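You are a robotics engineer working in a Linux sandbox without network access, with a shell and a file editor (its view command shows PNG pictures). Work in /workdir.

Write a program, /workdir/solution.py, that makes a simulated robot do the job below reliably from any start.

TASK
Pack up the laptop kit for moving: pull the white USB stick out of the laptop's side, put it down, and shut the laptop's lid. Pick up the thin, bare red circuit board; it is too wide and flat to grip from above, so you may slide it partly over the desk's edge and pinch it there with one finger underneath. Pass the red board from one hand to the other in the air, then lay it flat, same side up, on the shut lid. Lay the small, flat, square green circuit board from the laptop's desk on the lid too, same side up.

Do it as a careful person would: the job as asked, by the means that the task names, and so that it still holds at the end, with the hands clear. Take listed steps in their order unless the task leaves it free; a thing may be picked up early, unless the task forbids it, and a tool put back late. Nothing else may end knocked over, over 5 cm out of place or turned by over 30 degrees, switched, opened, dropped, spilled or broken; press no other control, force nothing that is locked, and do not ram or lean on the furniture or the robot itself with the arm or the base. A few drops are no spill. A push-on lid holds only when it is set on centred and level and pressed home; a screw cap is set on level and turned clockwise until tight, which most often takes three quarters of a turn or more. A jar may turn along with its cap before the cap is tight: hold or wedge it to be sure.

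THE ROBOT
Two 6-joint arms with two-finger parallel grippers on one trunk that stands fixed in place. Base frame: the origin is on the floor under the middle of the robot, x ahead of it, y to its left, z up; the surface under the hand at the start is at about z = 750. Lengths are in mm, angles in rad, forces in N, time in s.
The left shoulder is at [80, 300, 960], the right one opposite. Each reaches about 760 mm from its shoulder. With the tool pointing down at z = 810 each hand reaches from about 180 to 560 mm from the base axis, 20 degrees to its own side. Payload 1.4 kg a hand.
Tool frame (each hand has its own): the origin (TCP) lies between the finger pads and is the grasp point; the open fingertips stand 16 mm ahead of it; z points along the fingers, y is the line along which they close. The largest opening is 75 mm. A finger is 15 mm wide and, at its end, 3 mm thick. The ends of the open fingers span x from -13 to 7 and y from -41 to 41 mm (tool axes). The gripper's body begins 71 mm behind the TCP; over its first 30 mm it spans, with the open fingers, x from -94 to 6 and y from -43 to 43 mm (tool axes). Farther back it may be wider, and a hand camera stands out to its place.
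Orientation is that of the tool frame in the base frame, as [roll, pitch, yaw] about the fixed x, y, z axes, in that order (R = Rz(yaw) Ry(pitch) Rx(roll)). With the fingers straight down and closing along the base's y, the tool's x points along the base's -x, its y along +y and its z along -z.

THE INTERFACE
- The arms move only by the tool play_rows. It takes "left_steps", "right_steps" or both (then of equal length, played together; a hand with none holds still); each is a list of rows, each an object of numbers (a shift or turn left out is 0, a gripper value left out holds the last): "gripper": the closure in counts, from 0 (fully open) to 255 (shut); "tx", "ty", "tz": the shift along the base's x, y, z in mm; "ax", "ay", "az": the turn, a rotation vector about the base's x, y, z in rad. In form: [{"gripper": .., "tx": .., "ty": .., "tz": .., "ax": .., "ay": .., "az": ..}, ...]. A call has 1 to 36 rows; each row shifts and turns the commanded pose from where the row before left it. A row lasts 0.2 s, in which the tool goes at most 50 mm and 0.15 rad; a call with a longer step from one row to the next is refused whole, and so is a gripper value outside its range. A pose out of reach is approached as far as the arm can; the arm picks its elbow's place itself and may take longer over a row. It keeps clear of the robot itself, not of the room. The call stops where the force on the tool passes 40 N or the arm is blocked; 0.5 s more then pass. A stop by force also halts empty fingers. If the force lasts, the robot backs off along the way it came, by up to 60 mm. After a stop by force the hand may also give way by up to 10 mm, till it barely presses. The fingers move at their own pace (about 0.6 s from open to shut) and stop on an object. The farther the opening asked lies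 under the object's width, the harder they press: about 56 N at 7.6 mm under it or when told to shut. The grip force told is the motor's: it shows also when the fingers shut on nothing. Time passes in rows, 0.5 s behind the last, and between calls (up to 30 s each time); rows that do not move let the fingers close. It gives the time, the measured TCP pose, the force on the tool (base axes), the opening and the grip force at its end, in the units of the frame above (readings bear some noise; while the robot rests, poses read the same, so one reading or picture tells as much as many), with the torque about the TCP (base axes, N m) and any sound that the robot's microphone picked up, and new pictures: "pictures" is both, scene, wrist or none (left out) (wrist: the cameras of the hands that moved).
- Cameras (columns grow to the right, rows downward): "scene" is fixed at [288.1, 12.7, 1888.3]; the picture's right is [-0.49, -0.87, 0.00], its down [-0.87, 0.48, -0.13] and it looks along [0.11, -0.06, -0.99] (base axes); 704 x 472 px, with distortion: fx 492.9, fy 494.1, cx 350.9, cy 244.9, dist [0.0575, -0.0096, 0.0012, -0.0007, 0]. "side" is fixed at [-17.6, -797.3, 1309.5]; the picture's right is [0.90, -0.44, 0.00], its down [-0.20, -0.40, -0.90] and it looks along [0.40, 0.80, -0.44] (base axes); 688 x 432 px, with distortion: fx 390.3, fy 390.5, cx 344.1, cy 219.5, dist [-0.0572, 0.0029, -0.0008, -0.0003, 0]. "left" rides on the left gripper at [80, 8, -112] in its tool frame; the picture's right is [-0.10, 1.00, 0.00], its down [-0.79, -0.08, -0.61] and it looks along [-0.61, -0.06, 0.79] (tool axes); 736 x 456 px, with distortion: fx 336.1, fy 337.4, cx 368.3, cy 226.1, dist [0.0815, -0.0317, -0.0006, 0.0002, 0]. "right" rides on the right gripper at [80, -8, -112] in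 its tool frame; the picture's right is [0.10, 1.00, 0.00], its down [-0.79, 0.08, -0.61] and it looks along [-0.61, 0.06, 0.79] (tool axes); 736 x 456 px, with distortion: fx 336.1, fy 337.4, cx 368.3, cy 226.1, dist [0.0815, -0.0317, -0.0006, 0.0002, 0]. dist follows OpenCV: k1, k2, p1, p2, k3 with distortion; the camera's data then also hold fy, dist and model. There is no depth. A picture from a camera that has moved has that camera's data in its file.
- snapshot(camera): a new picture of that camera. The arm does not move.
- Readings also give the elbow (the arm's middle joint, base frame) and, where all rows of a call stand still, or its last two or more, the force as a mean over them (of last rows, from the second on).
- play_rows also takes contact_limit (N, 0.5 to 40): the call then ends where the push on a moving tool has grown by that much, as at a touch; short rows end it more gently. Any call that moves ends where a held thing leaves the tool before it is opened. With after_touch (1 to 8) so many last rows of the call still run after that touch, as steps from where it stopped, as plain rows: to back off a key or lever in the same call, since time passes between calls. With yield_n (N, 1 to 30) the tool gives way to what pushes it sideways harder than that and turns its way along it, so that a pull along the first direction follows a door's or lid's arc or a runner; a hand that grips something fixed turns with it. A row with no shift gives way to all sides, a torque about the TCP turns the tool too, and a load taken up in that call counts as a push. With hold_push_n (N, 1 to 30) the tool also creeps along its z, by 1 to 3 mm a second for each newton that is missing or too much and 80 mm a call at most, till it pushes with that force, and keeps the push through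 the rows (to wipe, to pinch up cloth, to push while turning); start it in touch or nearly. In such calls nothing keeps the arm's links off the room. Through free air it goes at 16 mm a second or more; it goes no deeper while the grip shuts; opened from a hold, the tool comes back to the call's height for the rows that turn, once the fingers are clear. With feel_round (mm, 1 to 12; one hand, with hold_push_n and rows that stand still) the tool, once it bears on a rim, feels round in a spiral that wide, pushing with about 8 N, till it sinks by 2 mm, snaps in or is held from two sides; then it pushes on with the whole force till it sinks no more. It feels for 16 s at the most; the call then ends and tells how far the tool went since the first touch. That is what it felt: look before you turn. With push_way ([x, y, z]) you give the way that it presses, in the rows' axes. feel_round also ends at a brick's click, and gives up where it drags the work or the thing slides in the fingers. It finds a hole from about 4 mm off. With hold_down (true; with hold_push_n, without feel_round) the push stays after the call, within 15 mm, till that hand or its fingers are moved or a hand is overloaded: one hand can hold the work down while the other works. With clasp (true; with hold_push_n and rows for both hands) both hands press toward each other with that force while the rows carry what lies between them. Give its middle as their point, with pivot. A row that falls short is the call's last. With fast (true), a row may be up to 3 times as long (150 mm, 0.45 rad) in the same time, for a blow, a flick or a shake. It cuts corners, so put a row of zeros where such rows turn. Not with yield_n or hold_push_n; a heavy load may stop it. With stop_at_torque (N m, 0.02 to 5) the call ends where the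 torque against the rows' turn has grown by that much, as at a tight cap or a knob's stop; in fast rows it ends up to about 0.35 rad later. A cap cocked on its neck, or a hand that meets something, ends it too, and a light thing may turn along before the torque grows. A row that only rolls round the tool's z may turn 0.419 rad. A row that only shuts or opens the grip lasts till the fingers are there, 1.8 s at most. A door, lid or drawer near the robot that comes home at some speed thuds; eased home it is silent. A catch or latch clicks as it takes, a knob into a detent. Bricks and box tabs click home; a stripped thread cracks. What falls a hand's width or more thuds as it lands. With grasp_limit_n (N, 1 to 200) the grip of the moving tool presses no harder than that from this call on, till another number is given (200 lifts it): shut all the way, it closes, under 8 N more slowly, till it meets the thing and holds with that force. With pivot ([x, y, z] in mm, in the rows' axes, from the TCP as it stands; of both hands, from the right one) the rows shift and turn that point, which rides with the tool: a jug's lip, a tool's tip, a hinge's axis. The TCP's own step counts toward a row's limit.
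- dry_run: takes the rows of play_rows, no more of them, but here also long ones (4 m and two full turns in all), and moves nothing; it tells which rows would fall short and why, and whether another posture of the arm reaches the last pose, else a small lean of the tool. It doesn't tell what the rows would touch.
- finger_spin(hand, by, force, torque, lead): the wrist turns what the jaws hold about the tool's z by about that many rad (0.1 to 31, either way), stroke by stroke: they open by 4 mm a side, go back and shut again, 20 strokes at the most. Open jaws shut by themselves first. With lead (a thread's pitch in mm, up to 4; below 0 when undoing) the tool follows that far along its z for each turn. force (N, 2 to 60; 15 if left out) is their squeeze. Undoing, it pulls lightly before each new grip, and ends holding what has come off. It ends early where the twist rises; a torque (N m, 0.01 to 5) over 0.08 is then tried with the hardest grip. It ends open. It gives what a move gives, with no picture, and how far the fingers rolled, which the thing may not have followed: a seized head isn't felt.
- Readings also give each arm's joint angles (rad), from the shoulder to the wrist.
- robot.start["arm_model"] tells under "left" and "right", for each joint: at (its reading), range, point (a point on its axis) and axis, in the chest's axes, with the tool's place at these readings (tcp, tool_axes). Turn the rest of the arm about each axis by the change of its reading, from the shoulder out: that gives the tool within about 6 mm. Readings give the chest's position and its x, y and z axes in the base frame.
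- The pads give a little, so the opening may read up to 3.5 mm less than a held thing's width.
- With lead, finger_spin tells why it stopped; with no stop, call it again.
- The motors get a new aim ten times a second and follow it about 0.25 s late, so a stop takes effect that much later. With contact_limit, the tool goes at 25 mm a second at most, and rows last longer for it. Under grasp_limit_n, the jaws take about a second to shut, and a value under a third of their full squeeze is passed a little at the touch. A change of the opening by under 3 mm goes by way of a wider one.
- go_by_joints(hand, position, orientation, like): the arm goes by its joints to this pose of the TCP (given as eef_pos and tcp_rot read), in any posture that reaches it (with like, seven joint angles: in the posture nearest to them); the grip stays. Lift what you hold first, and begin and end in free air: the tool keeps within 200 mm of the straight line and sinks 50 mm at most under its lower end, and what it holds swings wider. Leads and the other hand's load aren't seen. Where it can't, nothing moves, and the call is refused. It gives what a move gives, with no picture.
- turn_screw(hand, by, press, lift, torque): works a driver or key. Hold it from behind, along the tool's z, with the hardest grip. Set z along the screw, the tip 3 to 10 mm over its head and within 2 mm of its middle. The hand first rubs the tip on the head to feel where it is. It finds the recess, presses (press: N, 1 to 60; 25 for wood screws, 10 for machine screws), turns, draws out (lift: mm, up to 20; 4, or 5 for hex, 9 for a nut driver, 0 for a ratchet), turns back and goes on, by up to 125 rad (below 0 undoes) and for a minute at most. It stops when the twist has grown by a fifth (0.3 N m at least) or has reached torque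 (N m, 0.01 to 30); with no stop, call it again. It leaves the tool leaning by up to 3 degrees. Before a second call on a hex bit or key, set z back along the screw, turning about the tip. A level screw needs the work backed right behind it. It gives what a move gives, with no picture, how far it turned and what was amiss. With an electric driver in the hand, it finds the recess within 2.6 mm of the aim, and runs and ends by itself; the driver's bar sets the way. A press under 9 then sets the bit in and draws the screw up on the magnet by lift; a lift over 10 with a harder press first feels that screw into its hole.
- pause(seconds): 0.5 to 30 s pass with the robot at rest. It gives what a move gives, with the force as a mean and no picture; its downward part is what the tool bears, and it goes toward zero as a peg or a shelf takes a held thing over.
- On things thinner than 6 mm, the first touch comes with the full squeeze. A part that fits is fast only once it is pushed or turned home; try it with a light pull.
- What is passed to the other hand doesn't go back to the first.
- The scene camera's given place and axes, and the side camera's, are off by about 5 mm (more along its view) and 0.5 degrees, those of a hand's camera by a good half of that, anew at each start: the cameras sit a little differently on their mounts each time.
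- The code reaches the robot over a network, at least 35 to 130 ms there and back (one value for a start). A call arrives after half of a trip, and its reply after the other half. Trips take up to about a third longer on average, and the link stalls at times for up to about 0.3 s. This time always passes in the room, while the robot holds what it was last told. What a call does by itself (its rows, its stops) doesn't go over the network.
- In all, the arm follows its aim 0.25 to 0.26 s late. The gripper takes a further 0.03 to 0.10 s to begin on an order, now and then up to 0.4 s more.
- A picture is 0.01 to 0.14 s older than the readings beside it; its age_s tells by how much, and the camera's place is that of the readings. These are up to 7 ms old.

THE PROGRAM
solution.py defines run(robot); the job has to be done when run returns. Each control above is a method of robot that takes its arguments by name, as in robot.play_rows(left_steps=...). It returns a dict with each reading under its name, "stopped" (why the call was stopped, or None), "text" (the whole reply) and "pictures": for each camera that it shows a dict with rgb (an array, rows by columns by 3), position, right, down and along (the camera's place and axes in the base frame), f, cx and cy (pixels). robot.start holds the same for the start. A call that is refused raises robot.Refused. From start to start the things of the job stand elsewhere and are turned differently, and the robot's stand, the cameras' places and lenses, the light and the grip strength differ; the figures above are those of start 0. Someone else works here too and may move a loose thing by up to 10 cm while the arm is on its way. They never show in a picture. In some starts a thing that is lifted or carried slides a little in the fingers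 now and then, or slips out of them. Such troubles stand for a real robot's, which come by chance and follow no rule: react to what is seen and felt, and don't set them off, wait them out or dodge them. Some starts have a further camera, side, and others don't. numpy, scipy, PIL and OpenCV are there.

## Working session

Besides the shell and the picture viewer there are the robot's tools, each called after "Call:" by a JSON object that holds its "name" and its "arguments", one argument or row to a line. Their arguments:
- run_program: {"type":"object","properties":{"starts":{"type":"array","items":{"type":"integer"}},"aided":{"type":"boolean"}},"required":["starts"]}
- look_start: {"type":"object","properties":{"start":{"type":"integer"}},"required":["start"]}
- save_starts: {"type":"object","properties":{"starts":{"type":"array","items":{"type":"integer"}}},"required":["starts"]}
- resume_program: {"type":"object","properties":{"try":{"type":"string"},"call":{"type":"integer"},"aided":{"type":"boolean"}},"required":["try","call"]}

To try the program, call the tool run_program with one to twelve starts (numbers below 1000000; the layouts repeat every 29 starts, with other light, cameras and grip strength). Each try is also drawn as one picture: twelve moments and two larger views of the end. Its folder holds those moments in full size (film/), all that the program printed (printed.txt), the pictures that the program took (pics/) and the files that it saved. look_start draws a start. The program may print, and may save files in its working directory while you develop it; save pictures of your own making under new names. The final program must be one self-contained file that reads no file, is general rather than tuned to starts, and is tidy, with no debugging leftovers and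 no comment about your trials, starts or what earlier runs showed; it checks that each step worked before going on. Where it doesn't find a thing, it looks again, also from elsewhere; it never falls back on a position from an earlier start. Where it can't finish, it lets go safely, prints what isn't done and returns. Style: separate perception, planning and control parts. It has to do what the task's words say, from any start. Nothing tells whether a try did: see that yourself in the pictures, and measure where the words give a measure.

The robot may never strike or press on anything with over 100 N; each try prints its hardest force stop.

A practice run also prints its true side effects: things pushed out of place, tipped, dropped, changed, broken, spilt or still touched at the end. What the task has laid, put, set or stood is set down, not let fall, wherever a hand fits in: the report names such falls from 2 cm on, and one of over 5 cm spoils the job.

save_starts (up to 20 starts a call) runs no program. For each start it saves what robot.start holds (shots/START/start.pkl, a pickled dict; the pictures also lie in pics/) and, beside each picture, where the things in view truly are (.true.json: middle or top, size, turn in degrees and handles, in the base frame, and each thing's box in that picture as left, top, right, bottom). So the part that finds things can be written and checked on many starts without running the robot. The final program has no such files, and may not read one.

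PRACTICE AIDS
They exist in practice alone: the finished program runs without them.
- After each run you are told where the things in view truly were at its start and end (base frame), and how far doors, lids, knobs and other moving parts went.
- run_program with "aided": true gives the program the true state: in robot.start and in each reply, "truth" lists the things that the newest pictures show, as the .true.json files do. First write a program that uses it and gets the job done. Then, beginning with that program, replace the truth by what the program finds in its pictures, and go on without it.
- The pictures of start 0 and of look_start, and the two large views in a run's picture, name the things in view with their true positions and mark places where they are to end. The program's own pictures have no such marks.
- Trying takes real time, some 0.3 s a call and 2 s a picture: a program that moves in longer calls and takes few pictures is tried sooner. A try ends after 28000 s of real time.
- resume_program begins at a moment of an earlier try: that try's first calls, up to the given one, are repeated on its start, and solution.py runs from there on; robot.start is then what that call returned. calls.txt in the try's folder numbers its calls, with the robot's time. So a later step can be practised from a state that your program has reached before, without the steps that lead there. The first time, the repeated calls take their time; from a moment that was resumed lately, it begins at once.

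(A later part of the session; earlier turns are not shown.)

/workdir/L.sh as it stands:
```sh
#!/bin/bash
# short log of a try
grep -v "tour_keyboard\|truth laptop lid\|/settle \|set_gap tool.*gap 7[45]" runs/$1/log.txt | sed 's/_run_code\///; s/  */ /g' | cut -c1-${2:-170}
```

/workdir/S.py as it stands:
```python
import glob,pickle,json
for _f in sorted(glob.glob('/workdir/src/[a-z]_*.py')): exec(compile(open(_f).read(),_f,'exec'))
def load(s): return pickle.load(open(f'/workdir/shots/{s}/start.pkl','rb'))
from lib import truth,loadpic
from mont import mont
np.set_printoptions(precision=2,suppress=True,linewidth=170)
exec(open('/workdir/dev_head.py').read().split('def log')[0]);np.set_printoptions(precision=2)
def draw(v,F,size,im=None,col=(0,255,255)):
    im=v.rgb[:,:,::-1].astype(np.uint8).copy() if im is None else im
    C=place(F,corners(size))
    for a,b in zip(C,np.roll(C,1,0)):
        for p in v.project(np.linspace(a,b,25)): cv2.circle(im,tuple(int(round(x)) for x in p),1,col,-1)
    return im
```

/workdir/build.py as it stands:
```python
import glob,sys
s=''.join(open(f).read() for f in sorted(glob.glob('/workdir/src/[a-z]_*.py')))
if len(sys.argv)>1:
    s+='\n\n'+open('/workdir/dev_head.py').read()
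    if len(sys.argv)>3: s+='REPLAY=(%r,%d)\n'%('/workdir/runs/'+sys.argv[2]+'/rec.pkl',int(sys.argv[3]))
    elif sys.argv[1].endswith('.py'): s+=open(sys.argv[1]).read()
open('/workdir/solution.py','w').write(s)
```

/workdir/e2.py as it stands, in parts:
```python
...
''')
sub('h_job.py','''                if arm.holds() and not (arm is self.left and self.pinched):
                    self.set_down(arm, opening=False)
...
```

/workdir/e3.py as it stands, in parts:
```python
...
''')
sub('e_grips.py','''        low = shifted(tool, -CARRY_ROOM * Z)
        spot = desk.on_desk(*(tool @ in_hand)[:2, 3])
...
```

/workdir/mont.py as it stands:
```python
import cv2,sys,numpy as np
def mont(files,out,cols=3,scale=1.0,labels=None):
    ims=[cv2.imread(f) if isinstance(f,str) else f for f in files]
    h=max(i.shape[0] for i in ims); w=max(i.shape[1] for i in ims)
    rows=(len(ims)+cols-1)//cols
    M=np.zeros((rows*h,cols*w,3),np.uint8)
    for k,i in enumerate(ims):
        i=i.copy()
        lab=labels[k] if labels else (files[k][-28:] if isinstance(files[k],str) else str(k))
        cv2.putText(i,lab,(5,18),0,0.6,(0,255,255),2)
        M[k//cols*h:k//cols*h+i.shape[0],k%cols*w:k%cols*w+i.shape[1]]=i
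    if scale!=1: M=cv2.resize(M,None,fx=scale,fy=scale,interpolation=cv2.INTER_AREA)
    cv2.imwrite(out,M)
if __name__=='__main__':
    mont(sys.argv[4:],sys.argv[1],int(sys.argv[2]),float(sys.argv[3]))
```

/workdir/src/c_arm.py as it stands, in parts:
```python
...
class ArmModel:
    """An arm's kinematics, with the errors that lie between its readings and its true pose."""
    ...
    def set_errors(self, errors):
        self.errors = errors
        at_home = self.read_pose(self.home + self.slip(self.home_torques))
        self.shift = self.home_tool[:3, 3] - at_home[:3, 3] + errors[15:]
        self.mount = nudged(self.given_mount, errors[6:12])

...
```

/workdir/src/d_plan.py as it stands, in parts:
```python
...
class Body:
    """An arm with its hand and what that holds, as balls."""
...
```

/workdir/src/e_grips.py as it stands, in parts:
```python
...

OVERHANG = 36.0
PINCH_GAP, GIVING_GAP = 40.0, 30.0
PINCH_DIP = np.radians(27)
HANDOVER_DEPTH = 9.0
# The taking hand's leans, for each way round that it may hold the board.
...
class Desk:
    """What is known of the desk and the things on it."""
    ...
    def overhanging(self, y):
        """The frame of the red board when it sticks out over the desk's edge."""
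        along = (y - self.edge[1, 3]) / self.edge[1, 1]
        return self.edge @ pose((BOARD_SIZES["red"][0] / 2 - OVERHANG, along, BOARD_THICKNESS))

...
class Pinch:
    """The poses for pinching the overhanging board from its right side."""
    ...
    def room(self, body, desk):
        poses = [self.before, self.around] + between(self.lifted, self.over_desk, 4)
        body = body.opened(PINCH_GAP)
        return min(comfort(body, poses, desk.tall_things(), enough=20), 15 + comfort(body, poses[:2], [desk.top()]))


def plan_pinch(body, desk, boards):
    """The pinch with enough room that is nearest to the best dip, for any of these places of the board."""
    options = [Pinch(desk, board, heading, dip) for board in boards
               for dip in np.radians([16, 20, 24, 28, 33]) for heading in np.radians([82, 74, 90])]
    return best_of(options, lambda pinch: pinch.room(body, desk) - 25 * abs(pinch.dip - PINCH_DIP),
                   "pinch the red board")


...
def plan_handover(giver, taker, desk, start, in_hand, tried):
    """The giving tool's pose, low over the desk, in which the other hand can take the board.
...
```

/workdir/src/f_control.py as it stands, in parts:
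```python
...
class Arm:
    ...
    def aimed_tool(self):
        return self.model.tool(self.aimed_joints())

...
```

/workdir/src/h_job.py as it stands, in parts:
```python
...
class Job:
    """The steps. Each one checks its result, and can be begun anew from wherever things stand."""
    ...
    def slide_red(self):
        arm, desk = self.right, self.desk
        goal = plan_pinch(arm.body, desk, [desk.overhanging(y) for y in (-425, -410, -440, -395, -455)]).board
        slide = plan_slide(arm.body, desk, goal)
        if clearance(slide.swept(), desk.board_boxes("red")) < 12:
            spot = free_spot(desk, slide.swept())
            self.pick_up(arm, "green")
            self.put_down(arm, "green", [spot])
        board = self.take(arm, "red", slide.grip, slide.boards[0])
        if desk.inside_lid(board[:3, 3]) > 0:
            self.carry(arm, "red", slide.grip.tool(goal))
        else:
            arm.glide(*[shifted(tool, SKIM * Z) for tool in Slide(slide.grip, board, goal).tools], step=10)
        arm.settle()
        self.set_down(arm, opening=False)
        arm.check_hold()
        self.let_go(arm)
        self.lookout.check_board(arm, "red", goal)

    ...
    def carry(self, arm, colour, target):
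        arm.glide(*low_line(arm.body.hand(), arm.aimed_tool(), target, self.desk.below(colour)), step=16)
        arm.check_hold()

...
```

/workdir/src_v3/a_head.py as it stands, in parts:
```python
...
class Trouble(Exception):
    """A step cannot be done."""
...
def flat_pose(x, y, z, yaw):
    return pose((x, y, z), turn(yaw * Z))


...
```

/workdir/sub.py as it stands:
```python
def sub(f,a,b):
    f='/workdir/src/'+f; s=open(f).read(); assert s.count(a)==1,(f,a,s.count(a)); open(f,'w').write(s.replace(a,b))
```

```bash
cd /workdir && cat > t86.py <<'E'
from S import *
import sys
E=pickle.load(open('/workdir/errors.pkl','rb'));sd=np.sqrt((E**2).mean(0))
st=load(0);m=ArmModel(st,'right');body=Body(m,'right')
rng=np.random.default_rng(int(sys.argv[1]))
import collections
cnt=collections.Counter()
for k in range(110):
  ex=(215,265)[k%2]
  desk=Desk(flat_pose(ex+240,0,772.5,.06));desk.edge=flat_pose(ex,-350,750,0)
  e=rng.normal(0,1,18)*sd*1.8;m.set_errors(e)
  try:
      p=plan_pinch(body,desk,[desk.overhanging(y) for y in (-425,-410,-440,-395,-455)]);r=p.room(body,desk)
      cnt[(ex,round(p.board[1,3]),round(np.degrees(p.dip)))]+=1
  except Trouble: r=-1
  if r<8:
    res=[]
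    for y in (-380,-395,-410,-425,-440,-455,-470,-485,-500):
        for dip in (20,24,28,33,38):
            for h in (98,90,82,74,66):
                p=Pinch(desk,desk.overhanging(y),np.radians(h),np.radians(dip))
                res.append((p.room(body,desk),y,dip,h))
    print(ex,np.degrees(e[:6]).round(1),'%.0f'%r,'| y',np.round(max(x for x in res if x[2]<=33 and 74<=x[3]<=90)).tolist(),'all',np.round(max(res)).tolist(),flush=True)
print(sorted(cnt.items()))
E
export OMP_NUM_THREADS=1 OPENBLAS_NUM_THREADS=1; (timeout 570 python3 t86.py 1 > /tmp/a.txt & timeout 570 python3 t86.py 2 > /tmp/b.txt; wait); cat /tmp/a.txt /tmp/b.txt
```

```text
265 [-0.1 -2.4 -0.3 -7.7 -0.7 -9.3] -1 | y [-inf, -380.0, 33.0, 90.0] all [12.0, -410.0, 38.0, 98.0]
[((215, -455, 28), 37), ((215, -455, 33), 18), ((265, -455, 28), 3), ((265, -440, 24), 1), ((265, -440, 28), 8), ((265, -440, 33), 1), ((265, -425, 28), 40), ((265, -410, 28), 1)]
215 [ 0.1 -0.7 -0.3 -8.5  4.6  4.9] 6 | y [12.0, -470.0, 33.0, 74.0] all [18.0, -485.0, 38.0, 74.0]
215 [-1.1 -1.8  0.4 -7.4  0.9 -2. ] 6 | y [12.0, -470.0, 33.0, 74.0] all [19.0, -485.0, 38.0, 74.0]
[((215, -455, 24), 1), ((215, -455, 28), 38), ((215, -455, 33), 16), ((265, -455, 28), 3), ((265, -440, 24), 1), ((265, -440, 28), 10), ((265, -425, 28), 39), ((265, -425, 33), 1), ((265, -410, 33), 1)]
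```

```bash
cd /workdir && python3 - <<'E'
from sub import sub
sub('h_job.py','''        goal = plan_pinch(arm.body, desk, [desk.overhanging(y) for y in (-425, -410, -440, -395, -455)]).board
''','''        goal = plan_pinch(arm.body, desk, [desk.overhanging(y) for y in OVERHANG_PLACES]).board
''')
sub('e_grips.py','''OVERHANG = 36.0
''','''OVERHANG = 36.0
# The ys along the desk's edge at which the pinching arm may find room beside the robot's own frame.
OVERHANG_PLACES = (-425, -410, -440, -395, -455, -470)
''')
E
REAL=1.4 ALL=1 python3 mc.py 308,308 | cut -c1-400 | head -1
cat > x11.py <<'E'

# experiment: the first two hand-overs fail (on odd tries after the carry, else before it)
_ho=Job.hand_over
def _failing(self):
    n=getattr(self,'_n',0); self._n=n+1
    if n<2:
        if int(self.robot.start['left_eef_pos'][0]*10)%2:
            offer=plan_handover(self.right.body,self.left.body,self.desk,self.right.aimed_tool(),self.right.in_hand,self.offers)
            self.offers.append(offer); self.carry(self.right,'red',offer)
        raise Trouble('injected')
    _ho(self)
Job.hand_over=_failing
E
python3 build.py dev
```

```text
18 (357, -414, 43) (308, -326, -11) ok 10s 874 shut lid 12/0; pinch red 18/84; slide red 17/4; pinch red 18/9; pass 0.066/37; take [ 340. -275.  794.] q2; take [ 340. -275.  794.] q2; lay red 20/4; take green 15/0; lay green 20/0 {'read': (7, 'carry'), 'bar': (23, 'slide_red'), 'joint': (6, 'pinch_red'), 'arm': (12, 'carry')}
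```

Call:
{"name": "run_program", "arguments": {
  "starts": [2013,2016,2011,2017],
  "aided": true
}}

```text
start 2013: the program ran to its end; ended at 305 s after 165 calls; force stops 0; side effects: none; picture: runs/035_start2013/film.png
truly, at the start (base frame, mm): white usb stick middle [486.0, 249.0, 761.0], turned 3.0 degrees; laptop lid middle [661.0, 48.0, 890.0], turned to 109.0 degrees (shut 0.0, open 109.0); bare circuit board middle [316.0, -290.0, 753.0], turned 168.0 degrees; laptop middle [494.0, 27.0, 761.0], turned 3.0 degrees; control board middle [335.0, -402.0, 755.0], turned 76.0 degrees; mouse receiver middle [448.0, 228.0, 761.0], turned 3.0 degrees; phone lead middle [383.0, 391.0, 758.0]; programmer lead middle [540.0, -266.0, 753.0]; laptop charging plug middle [571.0, 234.0, 761.0], turned 3.0 degrees; upload key middle [574.0, 201.0, 773.0], slid to -0.0 (shut 0.0, open 1.0); phone lead plug middle [549.0, 475.0, 843.0], turned -28.0 degrees; mouse middle [590.0, -385.0, 769.0], turned 0.0 degrees; phone charger middle [549.0, 475.0, 806.0], turned -28.0 degrees; phone lead connector middle [625.0, 298.0, 753.0], turned -59.0 degrees; mouse wheel middle [621.0, -385.0, 773.0], turned to 0.0 degrees (shut 0.0, open 360.0); plain power strip middle [592.0, 451.0, 764.0], turned -28.0 degrees
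truly, at the end (base frame, mm): white usb stick middle [481.0, 287.0, 754.0], turned 2.0 degrees; laptop lid middle [495.0, 38.0, 779.0], turned to -0.0 degrees (shut 0.0, open 109.0); bare circuit board middle [472.0, 92.0, 785.0], turned -132.0 degrees; laptop middle [494.0, 27.0, 761.0], turned 3.0 degrees; control board middle [452.0, -69.0, 787.0], turned -42.0 degrees; phone lead middle [383.0, 391.0, 758.0]; mouse receiver middle [448.0, 228.0, 761.0], turned 3.0 degrees; programmer lead middle [540.0, -266.0, 753.0]; phone lead plug middle [549.0, 475.0, 843.0], turned -28.0 degrees; phone charger middle [549.0, 475.0, 806.0], turned -28.0 degrees; laptop charging plug middle [571.0, 234.0, 761.0], turned 3.0 degrees; mouse middle [590.0, -385.0, 769.0], turned 0.0 degrees; plain power strip middle [592.0, 451.0, 764.0], turned -28.0 degrees; mouse wheel middle [621.0, -385.0, 773.0], turned to 0.0 degrees (shut 0.0, open 360.0); phone lead connector middle [625.0, 298.0, 753.0], turned -59.0 degrees; chip programmer middle [635.0, -226.0, 756.0], turned -24.0 degrees
truly, parts that move: laptop lid turns from 0 (shut) to 109 (open) degrees: 109 at the start, -0 to 109.1 on the way, -0 at the end; upload key slides from 0 (shut) to 1 (open) mm: -0 at the start, -0 to -0 on the way, -0 at the end; mouse wheel turns from 0 (shut) to 360 (open) degrees: 0 at the start, 0 to 0 on the way, 0 at the end; laptop power key slides from 0 (shut) to 1 (open) mm: -0 at the start, -0 to -0 on the way, -0 at the end
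The laptop kit is packed.

start 2016: the program ran to its end; ended at 286 s after 149 calls; force stops 0; side effects: none; picture: runs/035_start2016/film.png
truly, at the start (base frame, mm): white usb stick middle [436.0, 249.0, 761.0], turned 3.0 degrees; laptop lid middle [611.0, 48.0, 890.0], turned to 109.0 degrees (shut 0.0, open 109.0); bare circuit board middle [292.0, -363.0, 753.0], turned 169.0 degrees; laptop middle [444.0, 27.0, 761.0], turned 3.0 degrees; control board middle [408.0, -404.0, 755.0], turned 84.0 degrees; mouse receiver middle [398.0, 228.0, 761.0], turned 3.0 degrees; programmer lead middle [490.0, -266.0, 753.0]; phone lead middle [333.0, 391.0, 758.0]; laptop charging plug middle [521.0, 234.0, 761.0], turned 3.0 degrees; upload key middle [524.0, 201.0, 773.0], slid to -0.0 (shut 0.0, open 1.0); mouse middle [540.0, -385.0, 769.0], turned 0.0 degrees; phone lead plug middle [499.0, 475.0, 843.0], turned -28.0 degrees; phone charger middle [499.0, 475.0, 806.0], turned -28.0 degrees; phone lead connector middle [575.0, 298.0, 753.0], turned -59.0 degrees; chip programmer middle [585.0, -226.0, 756.0], turned -24.0 degrees; plain power strip middle [542.0, 451.0, 764.0], turned -28.0 degrees
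truly, at the end (base frame, mm): white usb stick middle [434.0, 291.0, 754.0], turned 4.0 degrees; laptop lid middle [445.0, 38.0, 779.0], turned to -0.0 degrees (shut 0.0, open 109.0); bare circuit board middle [393.0, 132.0, 785.0], turned -177.0 degrees; laptop middle [444.0, 27.0, 761.0], turned 3.0 degrees; control board middle [402.0, -21.0, 787.0], turned 3.0 degrees; phone lead middle [333.0, 391.0, 758.0]; mouse receiver middle [398.0, 228.0, 761.0], turned 3.0 degrees; programmer lead middle [490.0, -266.0, 753.0]; phone lead plug middle [499.0, 475.0, 843.0], turned -28.0 degrees; phone charger middle [499.0, 475.0, 806.0], turned -28.0 degrees; laptop charging plug middle [521.0, 234.0, 761.0], turned 3.0 degrees; mouse middle [540.0, -385.0, 769.0], turned 0.0 degrees; mouse wheel middle [571.0, -385.0, 773.0], turned to 0.0 degrees (shut 0.0, open 360.0); plain power strip middle [542.0, 451.0, 764.0], turned -28.0 degrees; phone lead connector middle [575.0, 298.0, 753.0], turned -59.0 degrees; chip programmer middle [585.0, -226.0, 756.0], turned -24.0 degrees
truly, parts that move: laptop lid turns from 0 (shut) to 109 (open) degrees: 109 at the start, -0 to 109.1 on the way, -0 at the end; upload key slides from 0 (shut) to 1 (open) mm: -0 at the start, -0 to -0 on the way, -0 at the end; laptop power key slides from 0 (shut) to 1 (open) mm: -0 at the start, -0 to -0 on the way, -0 at the end; mouse wheel turns from 0 (shut) to 360 (open) degrees: 0 at the start, 0 to 0 on the way, 0 at the end
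The laptop kit is packed.

start 2011: the program ran to its end; ended at 335 s after 179 calls; force stops 0; side effects: none; picture: runs/035_start2011/film.png
truly, at the start (base frame, mm): white usb stick middle [436.0, 199.0, 761.0], turned 3.0 degrees; laptop lid middle [611.0, -2.0, 890.0], turned to 109.0 degrees (shut 0.0, open 109.0); bare circuit board middle [347.0, -344.0, 753.0], turned -5.0 degrees; laptop middle [444.0, -23.0, 761.0], turned 3.0 degrees; control board middle [364.0, -447.0, 755.0], turned -87.0 degrees; phone lead middle [333.0, 341.0, 758.0]; programmer lead middle [490.0, -316.0, 753.0]; phone lead plug middle [499.0, 425.0, 843.0], turned -28.0 degrees; mouse receiver middle [398.0, 178.0, 761.0], turned 3.0 degrees; phone charger middle [499.0, 425.0, 806.0], turned -28.0 degrees; laptop charging plug middle [521.0, 184.0, 761.0], turned 3.0 degrees; plain power strip middle [542.0, 401.0, 764.0], turned -28.0 degrees; upload key middle [524.0, 151.0, 773.0], slid to -0.0 (shut 0.0, open 1.0); phone lead connector middle [575.0, 248.0, 753.0], turned -59.0 degrees; mouse middle [540.0, -435.0, 769.0], turned 0.0 degrees; laptop power key middle [543.0, -164.0, 773.0], slid to -0.0 (shut 0.0, open 1.0)
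truly, at the end (base frame, mm): white usb stick middle [431.0, 241.0, 754.0], turned 4.0 degrees; laptop lid middle [445.0, -12.0, 779.0], turned to -0.0 degrees (shut 0.0, open 109.0); bare circuit board middle [390.0, 84.0, 785.0], turned 3.0 degrees; laptop middle [444.0, -23.0, 761.0], turned 3.0 degrees; control board middle [429.0, -72.0, 787.0], turned 94.0 degrees; phone lead middle [333.0, 341.0, 758.0]; phone charger middle [499.0, 425.0, 806.0], turned -28.0 degrees; programmer lead middle [490.0, -316.0, 753.0]; mouse receiver middle [398.0, 178.0, 761.0], turned 3.0 degrees; plain power strip middle [542.0, 401.0, 764.0], turned -28.0 degrees; mouse middle [540.0, -435.0, 769.0], turned 0.0 degrees; laptop charging plug middle [521.0, 184.0, 761.0], turned 3.0 degrees; chip programmer middle [585.0, -276.0, 756.0], turned -24.0 degrees; phone lead connector middle [575.0, 248.0, 753.0], turned -59.0 degrees; laptop mains plug middle [619.0, 364.0, 803.0], turned -28.0 degrees; laptop charging lead middle [621.0, 286.0, 770.0]
truly, parts that move: laptop lid turns from 0 (shut) to 109 (open) degrees: 109 at the start, -0 to 109.1 on the way, -0 at the end; upload key slides from 0 (shut) to 1 (open) mm: -0 at the start, -0 to -0 on the way, -0 at the end; laptop power key slides from 0 (shut) to 1 (open) mm: -0 at the start, -0 to -0 on the way, -0 at the end; mouse wheel turns from 0 (shut) to 360 (open) degrees: 0 at the start, 0 to 0 on the way, 0 at the end
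Trouble: the red board is not where it should be.
The laptop kit is packed.

start 2017: the program ran to its end; ended at 308 s after 163 calls; force stops 0; side effects: none; picture: runs/035_start2017/film.png
truly, at the start (base frame, mm): white usb stick middle [436.0, 249.0, 761.0], turned 3.0 degrees; laptop lid middle [611.0, 48.0, 890.0], turned to 109.0 degrees (shut 0.0, open 109.0); bare circuit board middle [329.0, -285.0, 753.0], turned 63.0 degrees; laptop middle [444.0, 27.0, 761.0], turned 3.0 degrees; control board middle [281.0, -408.0, 755.0], turned -15.0 degrees; mouse receiver middle [398.0, 228.0, 761.0], turned 3.0 degrees; programmer lead middle [490.0, -266.0, 753.0]; phone lead middle [333.0, 391.0, 758.0]; laptop charging plug middle [521.0, 234.0, 761.0], turned 3.0 degrees; upload key middle [524.0, 201.0, 773.0], slid to -0.0 (shut 0.0, open 1.0); mouse middle [540.0, -385.0, 769.0], turned 0.0 degrees; phone lead plug middle [499.0, 475.0, 843.0], turned -28.0 degrees; phone charger middle [499.0, 475.0, 806.0], turned -28.0 degrees; phone lead connector middle [575.0, 298.0, 753.0], turned -59.0 degrees; chip programmer middle [585.0, -226.0, 756.0], turned -24.0 degrees; plain power strip middle [542.0, 451.0, 764.0], turned -28.0 degrees
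truly, at the end (base frame, mm): white usb stick middle [434.0, 291.0, 754.0], turned 3.0 degrees; laptop lid middle [445.0, 38.0, 779.0], turned to -0.0 degrees (shut 0.0, open 109.0); bare circuit board middle [393.0, 89.0, 785.0], turned 4.0 degrees; laptop middle [444.0, 27.0, 761.0], turned 3.0 degrees; control board middle [401.0, -20.0, 787.0], turned 3.0 degrees; phone lead middle [333.0, 391.0, 758.0]; mouse receiver middle [398.0, 228.0, 761.0], turned 3.0 degrees; programmer lead middle [490.0, -266.0, 753.0]; phone lead plug middle [499.0, 475.0, 843.0], turned -28.0 degrees; phone charger middle [499.0, 475.0, 806.0], turned -28.0 degrees; laptop charging plug middle [521.0, 234.0, 761.0], turned 3.0 degrees; mouse middle [540.0, -385.0, 769.0], turned 0.0 degrees; mouse wheel middle [571.0, -385.0, 773.0], turned to 0.0 degrees (shut 0.0, open 360.0); plain power strip middle [542.0, 451.0, 764.0], turned -28.0 degrees; phone lead connector middle [575.0, 298.0, 753.0], turned -59.0 degrees; chip programmer middle [585.0, -226.0, 756.0], turned -24.0 degrees
truly, parts that move: laptop lid turns from 0 (shut) to 109 (open) degrees: 109 at the start, -0 to 109.1 on the way, -0 at the end; upload key slides from 0 (shut) to 1 (open) mm: -0 at the start, -0 to -0 on the way, -0 at the end; laptop power key slides from 0 (shut) to 1 (open) mm: -0 at the start, -0 to -0 on the way, -0 at the end; mouse wheel turns from 0 (shut) to 360 (open) degrees: 0 at the start, 0 to 0 on the way, 0 at the end
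The laptop kit is packed.
```

```bash
cd /workdir && for s in 2013 2016 2011 2017; do echo == $s; ./L.sh 035_start$s 160 | grep "pinch\|hand_over\|TROUBLE\|plan_handover" | cut -c1-150; done; echo; ./L.sh 035_start2011 160 | grep -B22 -A8 TROUBLE; python3 build.py x11.py
```

```text
== 2013
 best_of pinch the red board 17.8 n 90 k 37
 plan_pinch dip 24 at [ 243.5 -465. 752.8] (1.8s)
 best_of pinch the red board 18.6 n 15 k 7
 plan_pinch dip 24 at [ 243.5 -464.2 751.4] (0.3s)
#112 t206 r pass_red/pinch_red/set_gap tool [ 288.5 -442.1 805.3] miss [-0.2 2.1 -1.8] F [ 1. -0.8 -2.1] gap 40.5 
#113 t212 r pass_red/pinch_red/travel tool [ 242.9 -496.1 752. ] miss [ 0.6 1.9 -0.6] F [-1.4 3.3 3. ] gap 40.5 
#115 t216 r pass_red/pinch_red/glide tool [ 243.5 -466.4 750.7] miss [0. 2.2 0.8] F [0.3 1.1 1.5] gap 40.5 
#116 t217 r pass_red/pinch_red/glide tool [ 241.9 -461.7 753.5] miss [ 1.6 -2.4 1.9] F [ 0.3 -2.1 -2.1] gap 40.5 
#117 t219 r pinch_red/grip/set_gap tool [ 242. -453.9 773.1] miss [ 1.4 -10.2 -17.6] F [-0.7 1.9 3.6] gap 5.4 
#118 t222 r pass_red/pinch_red/glide tool [ 310.4 -422.9 800.3] miss [ 3. -1.3 1.1] F [ 0.5 -2.6 -2.6] gap 5.3 
 plan_handover [ 316.8 -254.5 807.1][-0.2 0.9 -0.4] (1.5s)
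#119 t227 r hand_over/carry/glide tool [ 312.6 -254. 806. ] miss [ 4.2 -0.5 1.1] F [ 2.2 -1.9 -4.3] gap 5.3 
#121 t233 l pass_red/hand_over/travel tool [ 319.6 -185.7 855.4] miss [-1.2 0.1 -1.4] F [ 1.1 -1.5 1.1] gap 74.7 
#122 t233 l pass_red/hand_over/look tool [ 319.5 -185.7 855.3] miss [-1.1 0.1 -1.3] F [-1.1 1.7 0.6] gap 74.7 
#123 t235 l hand_over/close_on/glide tool [ 320.8 -194.5 834.8] miss [ 0.2 -3.8 4.1] F [ 1.2 -3.2 -0.1] gap 74.7 
#130 t245 l hand_over/close_on/glide tool [ 335.7 -217. 826.2] miss [ 1.2 -4. -0.2] F [-3.9 6.1 1.1] gap 74.7 
#132 t247 r hand_over/release/set_gap tool [ 314.4 -253.5 806.8] miss [ 2.4 -1. 0.3] F [ 0.7 -1.4 -1.9] gap 30.2 
#133 t249 r pass_red/hand_over/glide tool [ 325.2 -299.1 827.5] miss [-0.6 0. 0.7] F [-2.4 4. 2.5] gap 30.2 
== 2016
 best_of pinch the red board 19.6 n 90 k 69
 plan_pinch dip 28 at [ 194.5 -480. 752.7] (1.5s)
 best_of pinch the red board 19.6 n 15 k 9
 plan_pinch dip 28 at [ 194.5 -480.2 753.5] (0.3s)
#91 t176 r pass_red/pinch_red/set_gap tool [ 239.9 -456.6 805.4] miss [-0.5 1.7 -2. ] F [ 0. -0.5 -0.5] gap 40.2 
#92 t183 r pass_red/pinch_red/travel tool [ 194.7 -512.2 754.8] miss [-0.2 2.1 -1.3] F [-0.2 1.4 3.2] gap 40.2 
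#95 t187 r pass_red/pinch_red/glide tool [ 195. -482.8 752.6] miss [-0.5 2.7 0.9] F [0.9 2.8 3.3] gap 40.2 
#96 t188 r pass_red/pinch_red/glide tool [ 194.4 -478. 756.1] miss [ 0.1 -2.1 1.4] F [-0.2 -1.9 -4.8] gap 40.2 
#97 t191 r pinch_red/grip/set_gap tool [ 194.3 -468.6 775.1] miss [ 0.2 -11.5 -17.6] F [0. 2.4 2.5] gap 5.1 
#98 t193 r pass_red/pinch_red/glide tool [ 263.1 -438.9 802.8] miss [ 1.4 -1.2 0.7] F [ 0.4 -3. -2.6] gap 5.0 
 plan_handover [ 317.7 -312.7 806.1][-0.1 0.8 -0.5] (1.9s)
#99 t198 r hand_over/carry/glide tool [ 315.1 -312.2 804.4] miss [ 2.6 -0.5 1.7] F [ 0.6 -0.8 -1. ] gap 5.0 
#101 t204 l pass_red/hand_over/travel tool [ 327.5 -244.2 851.4] miss [-1.7 1.8 -3.6] F [-2.9 7.2 0.3] gap 75.0 
#102 t205 l pass_red/hand_over/look tool [ 327.5 -244.2 851.4] miss [-1.7 1.8 -3.6] F [-2.6 5.8 1.3] gap 75.0 
#103 t207 l hand_over/close_on/glide tool [ 327. -253.9 824.8] miss [-0.4 -0.5 5.1] F [ 1.6 -1.8 -0.1] gap 75.0 
#112 t220 l hand_over/close_on/glide tool [ 339.5 -275.1 819.7] miss [ 2.1 -4. 0.1] F [-3.5 7.7 0.2] gap 75.1 
#114 t222 r hand_over/release/set_gap tool [ 317.9 -312.2 804.2] miss [-0.2 -0.5 1.9] F [-1.8 -0.3 0.3] gap 29.9 
#115 t224 r pass_red/hand_over/glide tool [ 325.6 -354.2 833.8] miss [-0.7 0.3 -0.4] F [-1.5 3.4 0.5] gap 29.9 
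== 2011
 best_of pinch the red board 19.6 n 90 k 69
 plan_pinch dip 28 at [ 196.1 -480.1 752.3] (1.5s)
!!! TROUBLE the red board is not where it should be
 best_of pinch the red board 19.6 n 90 k 69
 plan_pinch dip 28 at [ 196.1 -480.1 752.3] (1.4s)
 best_of pinch the red board 19.6 n 15 k 9
 plan_pinch dip 28 at [ 196.1 -478.7 755.2] (0.2s)
#126 t234 r pass_red/pinch_red/set_gap tool [ 244.5 -457.3 803.8] miss [-3.7 2.5 -0.8] F [ 1.2 -1.3 -1. ] gap 40.1 
#127 t241 r pass_red/pinch_red/travel tool [ 196.2 -512.2 756.2] miss [ 0.1 3.6 -1. ] F [-1. 2.5 2.5] gap 40.1 
#130 t245 r pass_red/pinch_red/glide tool [ 196.7 -482.8 753.4] miss [-0.6 4.1 1.8] F [0. 3. 2.6] gap 40.1 
#131 t246 r pass_red/pinch_red/glide tool [ 195.7 -478. 756.6] miss [ 0.4 -0.6 2.6] F [ 0.2 -2.2 -3.4] gap 40.1 
#132 t249 r pinch_red/grip/set_gap tool [ 194.9 -468.7 776.9] miss [ 1.2 -10. -17.7] F [-0.6 0.1 1.4] gap 4.9 
#133 t252 r pass_red/pinch_red/glide tool [ 264. -437.6 804.1] miss [ 1.9 -0.7 1.1] F [-0.2 -1.7 -3. ] gap 4.9 
 plan_handover [ 290.9 -250.9 819. ][-0.2 0.9 -0.4] (1.5s)
#134 t257 r hand_over/carry/glide tool [ 289.3 -251.1 819.1] miss [ 1.6 0.3 -0.1] F [-1.5 0.4 0.5] gap 4.9 
#136 t262 l pass_red/hand_over/travel tool [ 295.3 -192.9 866. ] miss [ 0. 0.5 -1.5] F [-2.9 7.7 0.4] gap 74.6 
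#137 t263 l pass_red/hand_over/look tool [ 294.3 -193.3 865.9] miss [ 1. 0.9 -1.5] F [-2.8 5.1 -0.6] gap 74.6 
#138 t265 l hand_over/close_on/glide tool [ 304.1 -195.2 849.3] miss [ 2. -0.3 -1.1] F [-0.3 -1. 1.1] gap 74.6 
#144 t275 l hand_over/close_on/glide tool [ 317.5 -215.7 832. ] miss [ 0.8 -3.2 0.7] F [-6. 9.4 -0.3] gap 74.6 
#146 t278 r hand_over/release/set_gap tool [ 291. -250.8 819.3] miss [-0.1 -0. -0.3] F [-0.2 0.1 -0.6] gap 30.1 
#147 t280 r pass_red/hand_over/glide tool [ 305.5 -296.5 841.1] miss [-2.9 1.9 -1. ] F [-1.9 1.8 2.6] gap 30.1 
== 2017
 best_of pinch the red board 19.6 n 90 k 85
 plan_pinch dip 28 at [ 195.2 -495.1 752.9] (1.6s)
 best_of pinch the red board 18.7 n 15 k 10
 plan_pinch dip 28 at [ 195.2 -497.4 755. ] (0.3s)
#109 t205 r pass_red/pinch_red/set_gap tool [ 241. -470.8 804.2] miss [-1.1 1. -0.6] F [-0.7 -0.1 -0.6] gap 39.9 
#110 t212 r pass_red/pinch_red/travel tool [ 194.1 -529.8 755.2] miss [ 1.3 2.4 -0.3] F [0.1 4.1 2.3] gap 39.9 
#113 t216 r pass_red/pinch_red/glide tool [ 196.1 -500.5 753.2] miss [-0.9 3.1 1.7] F [0.2 0.7 0.8] gap 39.9 
#114 t217 r pass_red/pinch_red/glide tool [ 194.9 -496.1 756.8] miss [ 0.3 -1.3 2.2] F [ 1.3 -2.8 -3.6] gap 39.9 
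#115 t219 r pinch_red/grip/set_gap tool [ 195.6 -487.2 777.9] miss [ -0.4 -10.2 -18.9] F [1. 1. 3.3] gap 5.0 
#116 t222 r pass_red/pinch_red/glide tool [ 262.4 -455.8 803.2] miss [ 2.6 -1.3 1.8] F [-0.7 -0.1 -0.9] gap 4.9 
 plan_handover [ 319.1 -310.2 811.9][ 0. 0.8 -0.5] (1.6s)
#117 t227 r hand_over/carry/glide tool [ 316. -308.6 809.8] miss [ 3.1 -1.5 2.1] F [-0.9 -0.3 -0.1] gap 4.9 
#119 t233 l pass_red/hand_over/travel tool [ 320.1 -236.7 853.6] miss [ 2.9 0.9 -4. ] F [ 0.4 -0.3 0.6] gap 75.0 
#120 t234 l pass_red/hand_over/look tool [ 319.6 -236.6 852.6] miss [ 3.3 0.8 -2.9] F [-2. 3.4 0.7] gap 75.0 
#121 t236 l hand_over/close_on/glide tool [ 329.3 -251.9 837. ] miss [ 0.5 0.2 -2.9] F [0.2 0.1 1.4] gap 75.0 
#126 t244 l hand_over/close_on/glide tool [ 343.9 -274.1 823.5] miss [-0.1 -3.5 2.3] F [-2.8 7.4 0.4] gap 75.0 
#128 t246 r hand_over/release/set_gap tool [ 317.3 -309. 809.7] miss [ 1.9 -1.2 2.2] F [ 0.8 -0.8 -0.6] gap 29.9 
#129 t248 r pass_red/hand_over/glide tool [ 318.7 -352.4 837.8] miss [-1. 0.3 1.3] F [-0.3 1.4 -2.5] gap 29.9 

#80 t157 r take/close_on/set_gap tool [ 361.5 -450.6 801. ] miss [2.1 0.1 1.6] F [-0.4 0.1 1.2] gap 64.0 
#81 t158 r take/close_on/glide tool [ 360.1 -449.6 780.2] miss [ 2.5 -0.4 -1. ] F [-1.1 0.7 1.3] gap 64.0 
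#85 t162 r take/close_on/glide tool [ 363.9 -451. 767.2] miss [-1.4 1.1 -2.1] F [ 0.1 -0.4 2.5] gap 64.0 
#86 t164 r close_on/grip/set_gap tool [ 362.4 -450.2 766.7] miss [ 0.2 0.3 -1.6] F [-1.4 -0.2 4.1] gap 43.1 
 best_of lay the green board 18.4 n 8 k 2
 plan_lay [ 424. -468. 754.6] yaw 90.0 tilt 0.0 (0.1s)
#88 t177 r put_down/carry/glide tool [ 420.9 -465.6 774.1] miss [ 3. -2.3 4.6] F [ 2.5 -1.8 -1.3] gap 43.1 
#89 t179 r put_down/set_down/glide tool [ 423.5 -466.4 767.1] miss [ 0.3 -1.5 -4.4] F [-1.6 1.3 4.3] gap 43.1 
#90 t180 r let_go/release/set_gap tool [ 426.1 -467.3 767.2] miss [-2.3 -0.6 -4.6] F [-0.9 0.8 4.7] gap 61.0 
#91 t182 r set_down/let_go/glide tool [ 426.4 -467.4 773.8] miss [-2.7 -0.5 0.7] F [ 1.4 0.5 -2.4] gap 61.0 
#92 t183 r set_down/let_go/glide tool [ 424.6 -466.8 802. ] miss [-0.8 -1.1 0.6] F [ 3.1 -1.6 -2.4] gap 61.0 
 truth white usb stick [431.0, 241.0, 754.0] 4.0 90 
 truth bare circuit board [347.0, -344.0, 753.0] -5.0 0 
 truth control board [424.0, -466.0, 755.0] 89.0 0 
#94 t185 r put_down/check_board/look tool [ 424.6 -466.8 802. ] miss [-0.8 -1.1 0.5] F [-0.5 -0.2 -1. ] gap 74.7 
 find_board green z755 [ 423.7 -468.5 755.6] yaw 89.5 tilt 0.1 [24 23 20 24] (0.1s)
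#96 t190 r slide_red/take/travel tool [ 348.9 -347.3 803.4] miss [-0.2 -1. 0.3] F [-1.9 0.3 2.3] gap 74.7 
 truth white usb stick [431.0, 241.0, 754.0] 4.0 90 
 truth bare circuit board [346.0, -271.0, 753.0] -5.0 0 
 truth control board [424.0, -466.0, 755.0] 89.0 0 
#97 t191 r take/check_board/look tool [ 348.9 -347.3 803.4] miss [-0.2 -1. 0.3] F [-0.4 0.3 1.8] gap 74.7 
 find_board red z755 - (0.0s)
!!! TROUBLE the red board is not where it should be
#100 t195 r recover/park/travel tool [ 331.9 -329.9 898.9] miss [-1.9 -0.1 1.1] F [ 4.2 -0.6 -1.4] gap 74.7 
#102 t197 r pass_red/survey/travel tool [ 250.6 -338.4 954.9] miss [-0.6 -1.6 0. ] F [4.3 0.1 0.2] gap 74.7 
 truth white usb stick [431.0, 241.0, 754.0] 4.0 90 
 truth bare circuit board [346.0, -271.0, 753.0] -5.0 0 
 truth control board [424.0, -466.0, 755.0] 89.0 0 
#103 t198 r pass_red/survey/look tool [ 250.6 -338.4 954.9] miss [-0.6 -1.6 0. ] F [2.4 0.8 1.7] gap 74.7 
 find_board red z755 [ 345.4 -272.5 754.6] yaw -4.9 tilt 0.0 [21 4 24 24] (0.1s)
 find_board green z755 - (0.0s)
```

Call:
{"name": "run_program", "arguments": {
  "starts": [2013,2016,2019,2020],
  "aided": true
}}

```text
start 2013: the program ran to its end; ended at 451 s after 248 calls; force stops 0; side effects: none; picture: runs/036_start2013/film.png
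truly, at the start (base frame, mm): white usb stick middle [486.0, 249.0, 761.0], turned 3.0 degrees; laptop lid middle [661.0, 48.0, 890.0], turned to 109.0 degrees (shut 0.0, open 109.0); bare circuit board middle [316.0, -290.0, 753.0], turned 168.0 degrees; laptop middle [494.0, 27.0, 761.0], turned 3.0 degrees; control board middle [335.0, -402.0, 755.0], turned 76.0 degrees; mouse receiver middle [448.0, 228.0, 761.0], turned 3.0 degrees; phone lead middle [383.0, 391.0, 758.0]; programmer lead middle [540.0, -266.0, 753.0]; laptop charging plug middle [571.0, 234.0, 761.0], turned 3.0 degrees; upload key middle [574.0, 201.0, 773.0], slid to -0.0 (shut 0.0, open 1.0); phone lead plug middle [549.0, 475.0, 843.0], turned -28.0 degrees; mouse middle [590.0, -385.0, 769.0], turned 0.0 degrees; phone charger middle [549.0, 475.0, 806.0], turned -28.0 degrees; phone lead connector middle [625.0, 298.0, 753.0], turned -59.0 degrees; mouse wheel middle [621.0, -385.0, 773.0], turned to 0.0 degrees (shut 0.0, open 360.0); plain power strip middle [592.0, 451.0, 764.0], turned -28.0 degrees
truly, at the end (base frame, mm): white usb stick middle [484.0, 289.0, 754.0], turned 3.0 degrees; laptop lid middle [495.0, 38.0, 779.0], turned to -0.0 degrees (shut 0.0, open 109.0); bare circuit board middle [471.0, 91.0, 785.0], turned -132.0 degrees; laptop middle [494.0, 27.0, 761.0], turned 3.0 degrees; control board middle [450.0, -65.0, 787.0], turned -42.0 degrees; phone lead middle [383.0, 391.0, 758.0]; mouse receiver middle [448.0, 228.0, 761.0], turned 3.0 degrees; programmer lead middle [540.0, -266.0, 753.0]; phone lead plug middle [549.0, 475.0, 843.0], turned -28.0 degrees; phone charger middle [549.0, 475.0, 806.0], turned -28.0 degrees; laptop charging plug middle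 [571.0, 234.0, 761.0], turned 3.0 degrees; mouse middle [590.0, -385.0, 769.0], turned 0.0 degrees; plain power strip middle [592.0, 451.0, 764.0], turned -28.0 degrees; mouse wheel middle [621.0, -385.0, 773.0], turned to 0.0 degrees (shut 0.0, open 360.0); phone lead connector middle [625.0, 298.0, 753.0], turned -59.0 degrees; chip programmer middle [635.0, -226.0, 756.0], turned -24.0 degrees
truly, parts that move: laptop lid turns from 0 (shut) to 109 (open) degrees: 109 at the start, -0 to 109.1 on the way, -0 at the end; upload key slides from 0 (shut) to 1 (open) mm: -0 at the start, -0 to -0 on the way, -0 at the end; mouse wheel turns from 0 (shut) to 360 (open) degrees: 0 at the start, 0 to 0 on the way, 0 at the end; laptop power key slides from 0 (shut) to 1 (open) mm: -0 at the start, -0 to -0 on the way, -0 at the end
Trouble: injected.
Trouble: injected.
Trouble: the green board is not where it should be.
The laptop kit is packed.

start 2016: the program ran to its end; ended at 387 s after 206 calls; force stops 0; side effects: none; picture: runs/036_start2016/film.png
truly, at the start (base frame, mm): white usb stick middle [436.0, 249.0, 761.0], turned 3.0 degrees; laptop lid middle [611.0, 48.0, 890.0], turned to 109.0 degrees (shut 0.0, open 109.0); bare circuit board middle [292.0, -363.0, 753.0], turned 169.0 degrees; laptop middle [444.0, 27.0, 761.0], turned 3.0 degrees; control board middle [408.0, -404.0, 755.0], turned 84.0 degrees; mouse receiver middle [398.0, 228.0, 761.0], turned 3.0 degrees; programmer lead middle [490.0, -266.0, 753.0]; phone lead middle [333.0, 391.0, 758.0]; laptop charging plug middle [521.0, 234.0, 761.0], turned 3.0 degrees; upload key middle [524.0, 201.0, 773.0], slid to -0.0 (shut 0.0, open 1.0); mouse middle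 [540.0, -385.0, 769.0], turned 0.0 degrees; phone lead plug middle [499.0, 475.0, 843.0], turned -28.0 degrees; phone charger middle [499.0, 475.0, 806.0], turned -28.0 degrees; phone lead connector middle [575.0, 298.0, 753.0], turned -59.0 degrees; chip programmer middle [585.0, -226.0, 756.0], turned -24.0 degrees; plain power strip middle [542.0, 451.0, 764.0], turned -28.0 degrees
truly, at the end (base frame, mm): white usb stick middle [435.0, 292.0, 754.0], turned 4.0 degrees; laptop lid middle [445.0, 38.0, 779.0], turned to -0.0 degrees (shut 0.0, open 109.0); bare circuit board middle [424.0, 90.0, 785.0], turned -177.0 degrees; laptop middle [444.0, 27.0, 761.0], turned 3.0 degrees; control board middle [401.0, -22.0, 787.0], turned 3.0 degrees; phone lead middle [333.0, 391.0, 758.0]; mouse receiver middle [398.0, 228.0, 761.0], turned 3.0 degrees; programmer lead middle [490.0, -266.0, 753.0]; phone lead plug middle [499.0, 475.0, 843.0], turned -28.0 degrees; phone charger middle [499.0, 475.0, 806.0], turned -28.0 degrees; laptop charging plug middle [521.0, 234.0, 761.0], turned 3.0 degrees; mouse middle [540.0, -385.0, 769.0], turned 0.0 degrees; mouse wheel middle [571.0, -385.0, 773.0], turned to 0.0 degrees (shut 0.0, open 360.0); plain power strip middle [542.0, 451.0, 764.0], turned -28.0 degrees; phone lead connector middle [575.0, 298.0, 753.0], turned -59.0 degrees; chip programmer middle [585.0, -226.0, 756.0], turned -24.0 degrees
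truly, parts that move: laptop lid turns from 0 (shut) to 109 (open) degrees: 109 at the start, -0 to 109.1 on the way, -0 at the end; upload key slides from 0 (shut) to 1 (open) mm: -0 at the start, -0 to -0 on the way, -0 at the end; laptop power key slides from 0 (shut) to 1 (open) mm: -0 at the start, -0 to -0 on the way, -0 at the end; mouse wheel turns from 0 (shut) to 360 (open) degrees: 0 at the start, 0 to 0 on the way, 0 at the end
Trouble: injected.
Trouble: injected.
The laptop kit is packed.

start 2019: the program ran to its end; ended at 408 s after 217 calls; force stops 0; side effects: none; picture: runs/036_start2019/film.png
truly, at the start (base frame, mm): white usb stick middle [436.0, 199.0, 761.0], turned 3.0 degrees; laptop lid middle [611.0, -2.0, 890.0], turned to 109.0 degrees (shut 0.0, open 109.0); bare circuit board middle [357.0, -414.0, 753.0], turned 43.0 degrees; laptop middle [444.0, -23.0, 761.0], turned 3.0 degrees; control board middle [247.0, -391.0, 755.0], turned -25.0 degrees; phone lead middle [333.0, 341.0, 758.0]; programmer lead middle [490.0, -316.0, 753.0]; phone lead plug middle [499.0, 425.0, 843.0], turned -28.0 degrees; mouse receiver middle [398.0, 178.0, 761.0], turned 3.0 degrees; phone charger middle [499.0, 425.0, 806.0], turned -28.0 degrees; laptop charging plug middle [521.0, 184.0, 761.0], turned 3.0 degrees; plain power strip middle [542.0, 401.0, 764.0], turned -28.0 degrees; upload key middle [524.0, 151.0, 773.0], slid to -0.0 (shut 0.0, open 1.0); phone lead connector middle [575.0, 248.0, 753.0], turned -59.0 degrees; laptop power key middle [543.0, -164.0, 773.0], slid to -0.0 (shut 0.0, open 1.0); chip programmer middle [585.0, -276.0, 756.0], turned -24.0 degrees
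truly, at the end (base frame, mm): white usb stick middle [434.0, 238.0, 754.0], turned 4.0 degrees; laptop lid middle [445.0, -12.0, 779.0], turned to -0.0 degrees (shut 0.0, open 109.0); bare circuit board middle [389.0, 85.0, 785.0], turned -176.0 degrees; laptop middle [444.0, -23.0, 761.0], turned 3.0 degrees; control board middle [433.0, -71.0, 787.0], turned 3.0 degrees; phone lead middle [333.0, 341.0, 758.0]; phone lead plug middle [499.0, 425.0, 843.0], turned -28.0 degrees; phone charger middle [499.0, 425.0, 806.0], turned -28.0 degrees; programmer lead middle [490.0, -316.0, 753.0]; mouse receiver middle [398.0, 178.0, 761.0], turned 3.0 degrees; plain power strip middle [542.0, 401.0, 764.0], turned -28.0 degrees; mouse middle [540.0, -435.0, 769.0], turned 0.0 degrees; laptop charging plug middle [521.0, 184.0, 761.0], turned 3.0 degrees; mouse wheel middle [571.0, -435.0, 773.0], turned to 0.0 degrees (shut 0.0, open 360.0); laptop power key middle [543.0, -164.0, 773.0], slid to -0.0 (shut 0.0, open 1.0); chip programmer middle [585.0, -276.0, 756.0], turned -24.0 degrees
truly, parts that move: laptop lid turns from 0 (shut) to 109 (open) degrees: 109 at the start, -0 to 109.1 on the way, -0 at the end; upload key slides from 0 (shut) to 1 (open) mm: -0 at the start, -0 to -0 on the way, -0 at the end; laptop power key slides from 0 (shut) to 1 (open) mm: -0 at the start, -0 to -0 on the way, -0 at the end; mouse wheel turns from 0 (shut) to 360 (open) degrees: 0 at the start, 0 to 0 on the way, 0 at the end
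Trouble: injected.
Trouble: injected.
The laptop kit is packed.

start 2020: the program ran to its end; ended at 426 s after 225 calls; force stops 0; side effects: none; picture: runs/036_start2020/film.png
truly, at the start (base frame, mm): white usb stick middle [486.0, 199.0, 761.0], turned 3.0 degrees; laptop lid middle [661.0, -2.0, 890.0], turned to 109.0 degrees (shut 0.0, open 109.0); bare circuit board middle [420.0, -332.0, 753.0], turned -96.0 degrees; laptop middle [494.0, -23.0, 761.0], turned 3.0 degrees; control board middle [292.0, -410.0, 755.0], turned -43.0 degrees; phone lead middle [383.0, 341.0, 758.0]; mouse receiver middle [448.0, 178.0, 761.0], turned 3.0 degrees; programmer lead middle [540.0, -316.0, 753.0]; phone lead plug middle [549.0, 425.0, 843.0], turned -28.0 degrees; phone charger middle [549.0, 425.0, 806.0], turned -28.0 degrees; laptop charging plug middle [571.0, 184.0, 761.0], turned 3.0 degrees; plain power strip middle [592.0, 401.0, 764.0], turned -28.0 degrees; upload key middle [574.0, 151.0, 773.0], slid to -0.0 (shut 0.0, open 1.0); laptop power key middle [593.0, -164.0, 773.0], slid to -0.0 (shut 0.0, open 1.0); mouse middle [590.0, -435.0, 769.0], turned 0.0 degrees; chip programmer middle [635.0, -276.0, 756.0], turned -24.0 degrees
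truly, at the end (base frame, mm): white usb stick middle [481.0, 240.0, 754.0], turned 4.0 degrees; laptop lid middle [495.0, -12.0, 779.0], turned to -0.0 degrees (shut 0.0, open 109.0); bare circuit board middle [438.0, 84.0, 785.0], turned -176.0 degrees; laptop middle [494.0, -23.0, 761.0], turned 3.0 degrees; control board middle [450.0, -72.0, 787.0], turned 4.0 degrees; phone lead middle [383.0, 341.0, 758.0]; mouse receiver middle [448.0, 178.0, 761.0], turned 3.0 degrees; phone lead plug middle [549.0, 425.0, 843.0], turned -28.0 degrees; phone charger middle [549.0, 425.0, 806.0], turned -28.0 degrees; programmer lead middle [540.0, -316.0, 753.0]; plain power strip middle [592.0, 401.0, 764.0], turned -28.0 degrees; laptop charging plug middle [571.0, 184.0, 761.0], turned 3.0 degrees; mouse middle [590.0, -435.0, 769.0], turned 0.0 degrees; current sensor middle [255.0, 611.0, 754.0], turned 25.0 degrees; laptop power key middle [593.0, -164.0, 773.0], slid to -0.0 (shut 0.0, open 1.0); red load wire middle [293.0, 645.0, 785.0]
truly, parts that move: laptop lid turns from 0 (shut) to 109 (open) degrees: 109 at the start, -0 to 109.1 on the way, -0 at the end; upload key slides from 0 (shut) to 1 (open) mm: -0 at the start, -0 to -0 on the way, -0 at the end; laptop power key slides from 0 (shut) to 1 (open) mm: -0 at the start, -0 to -0 on the way, -0 at the end
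Trouble: injected.
Trouble: injected.
Trouble: the green board is not where it should be.
The laptop kit is packed.
```

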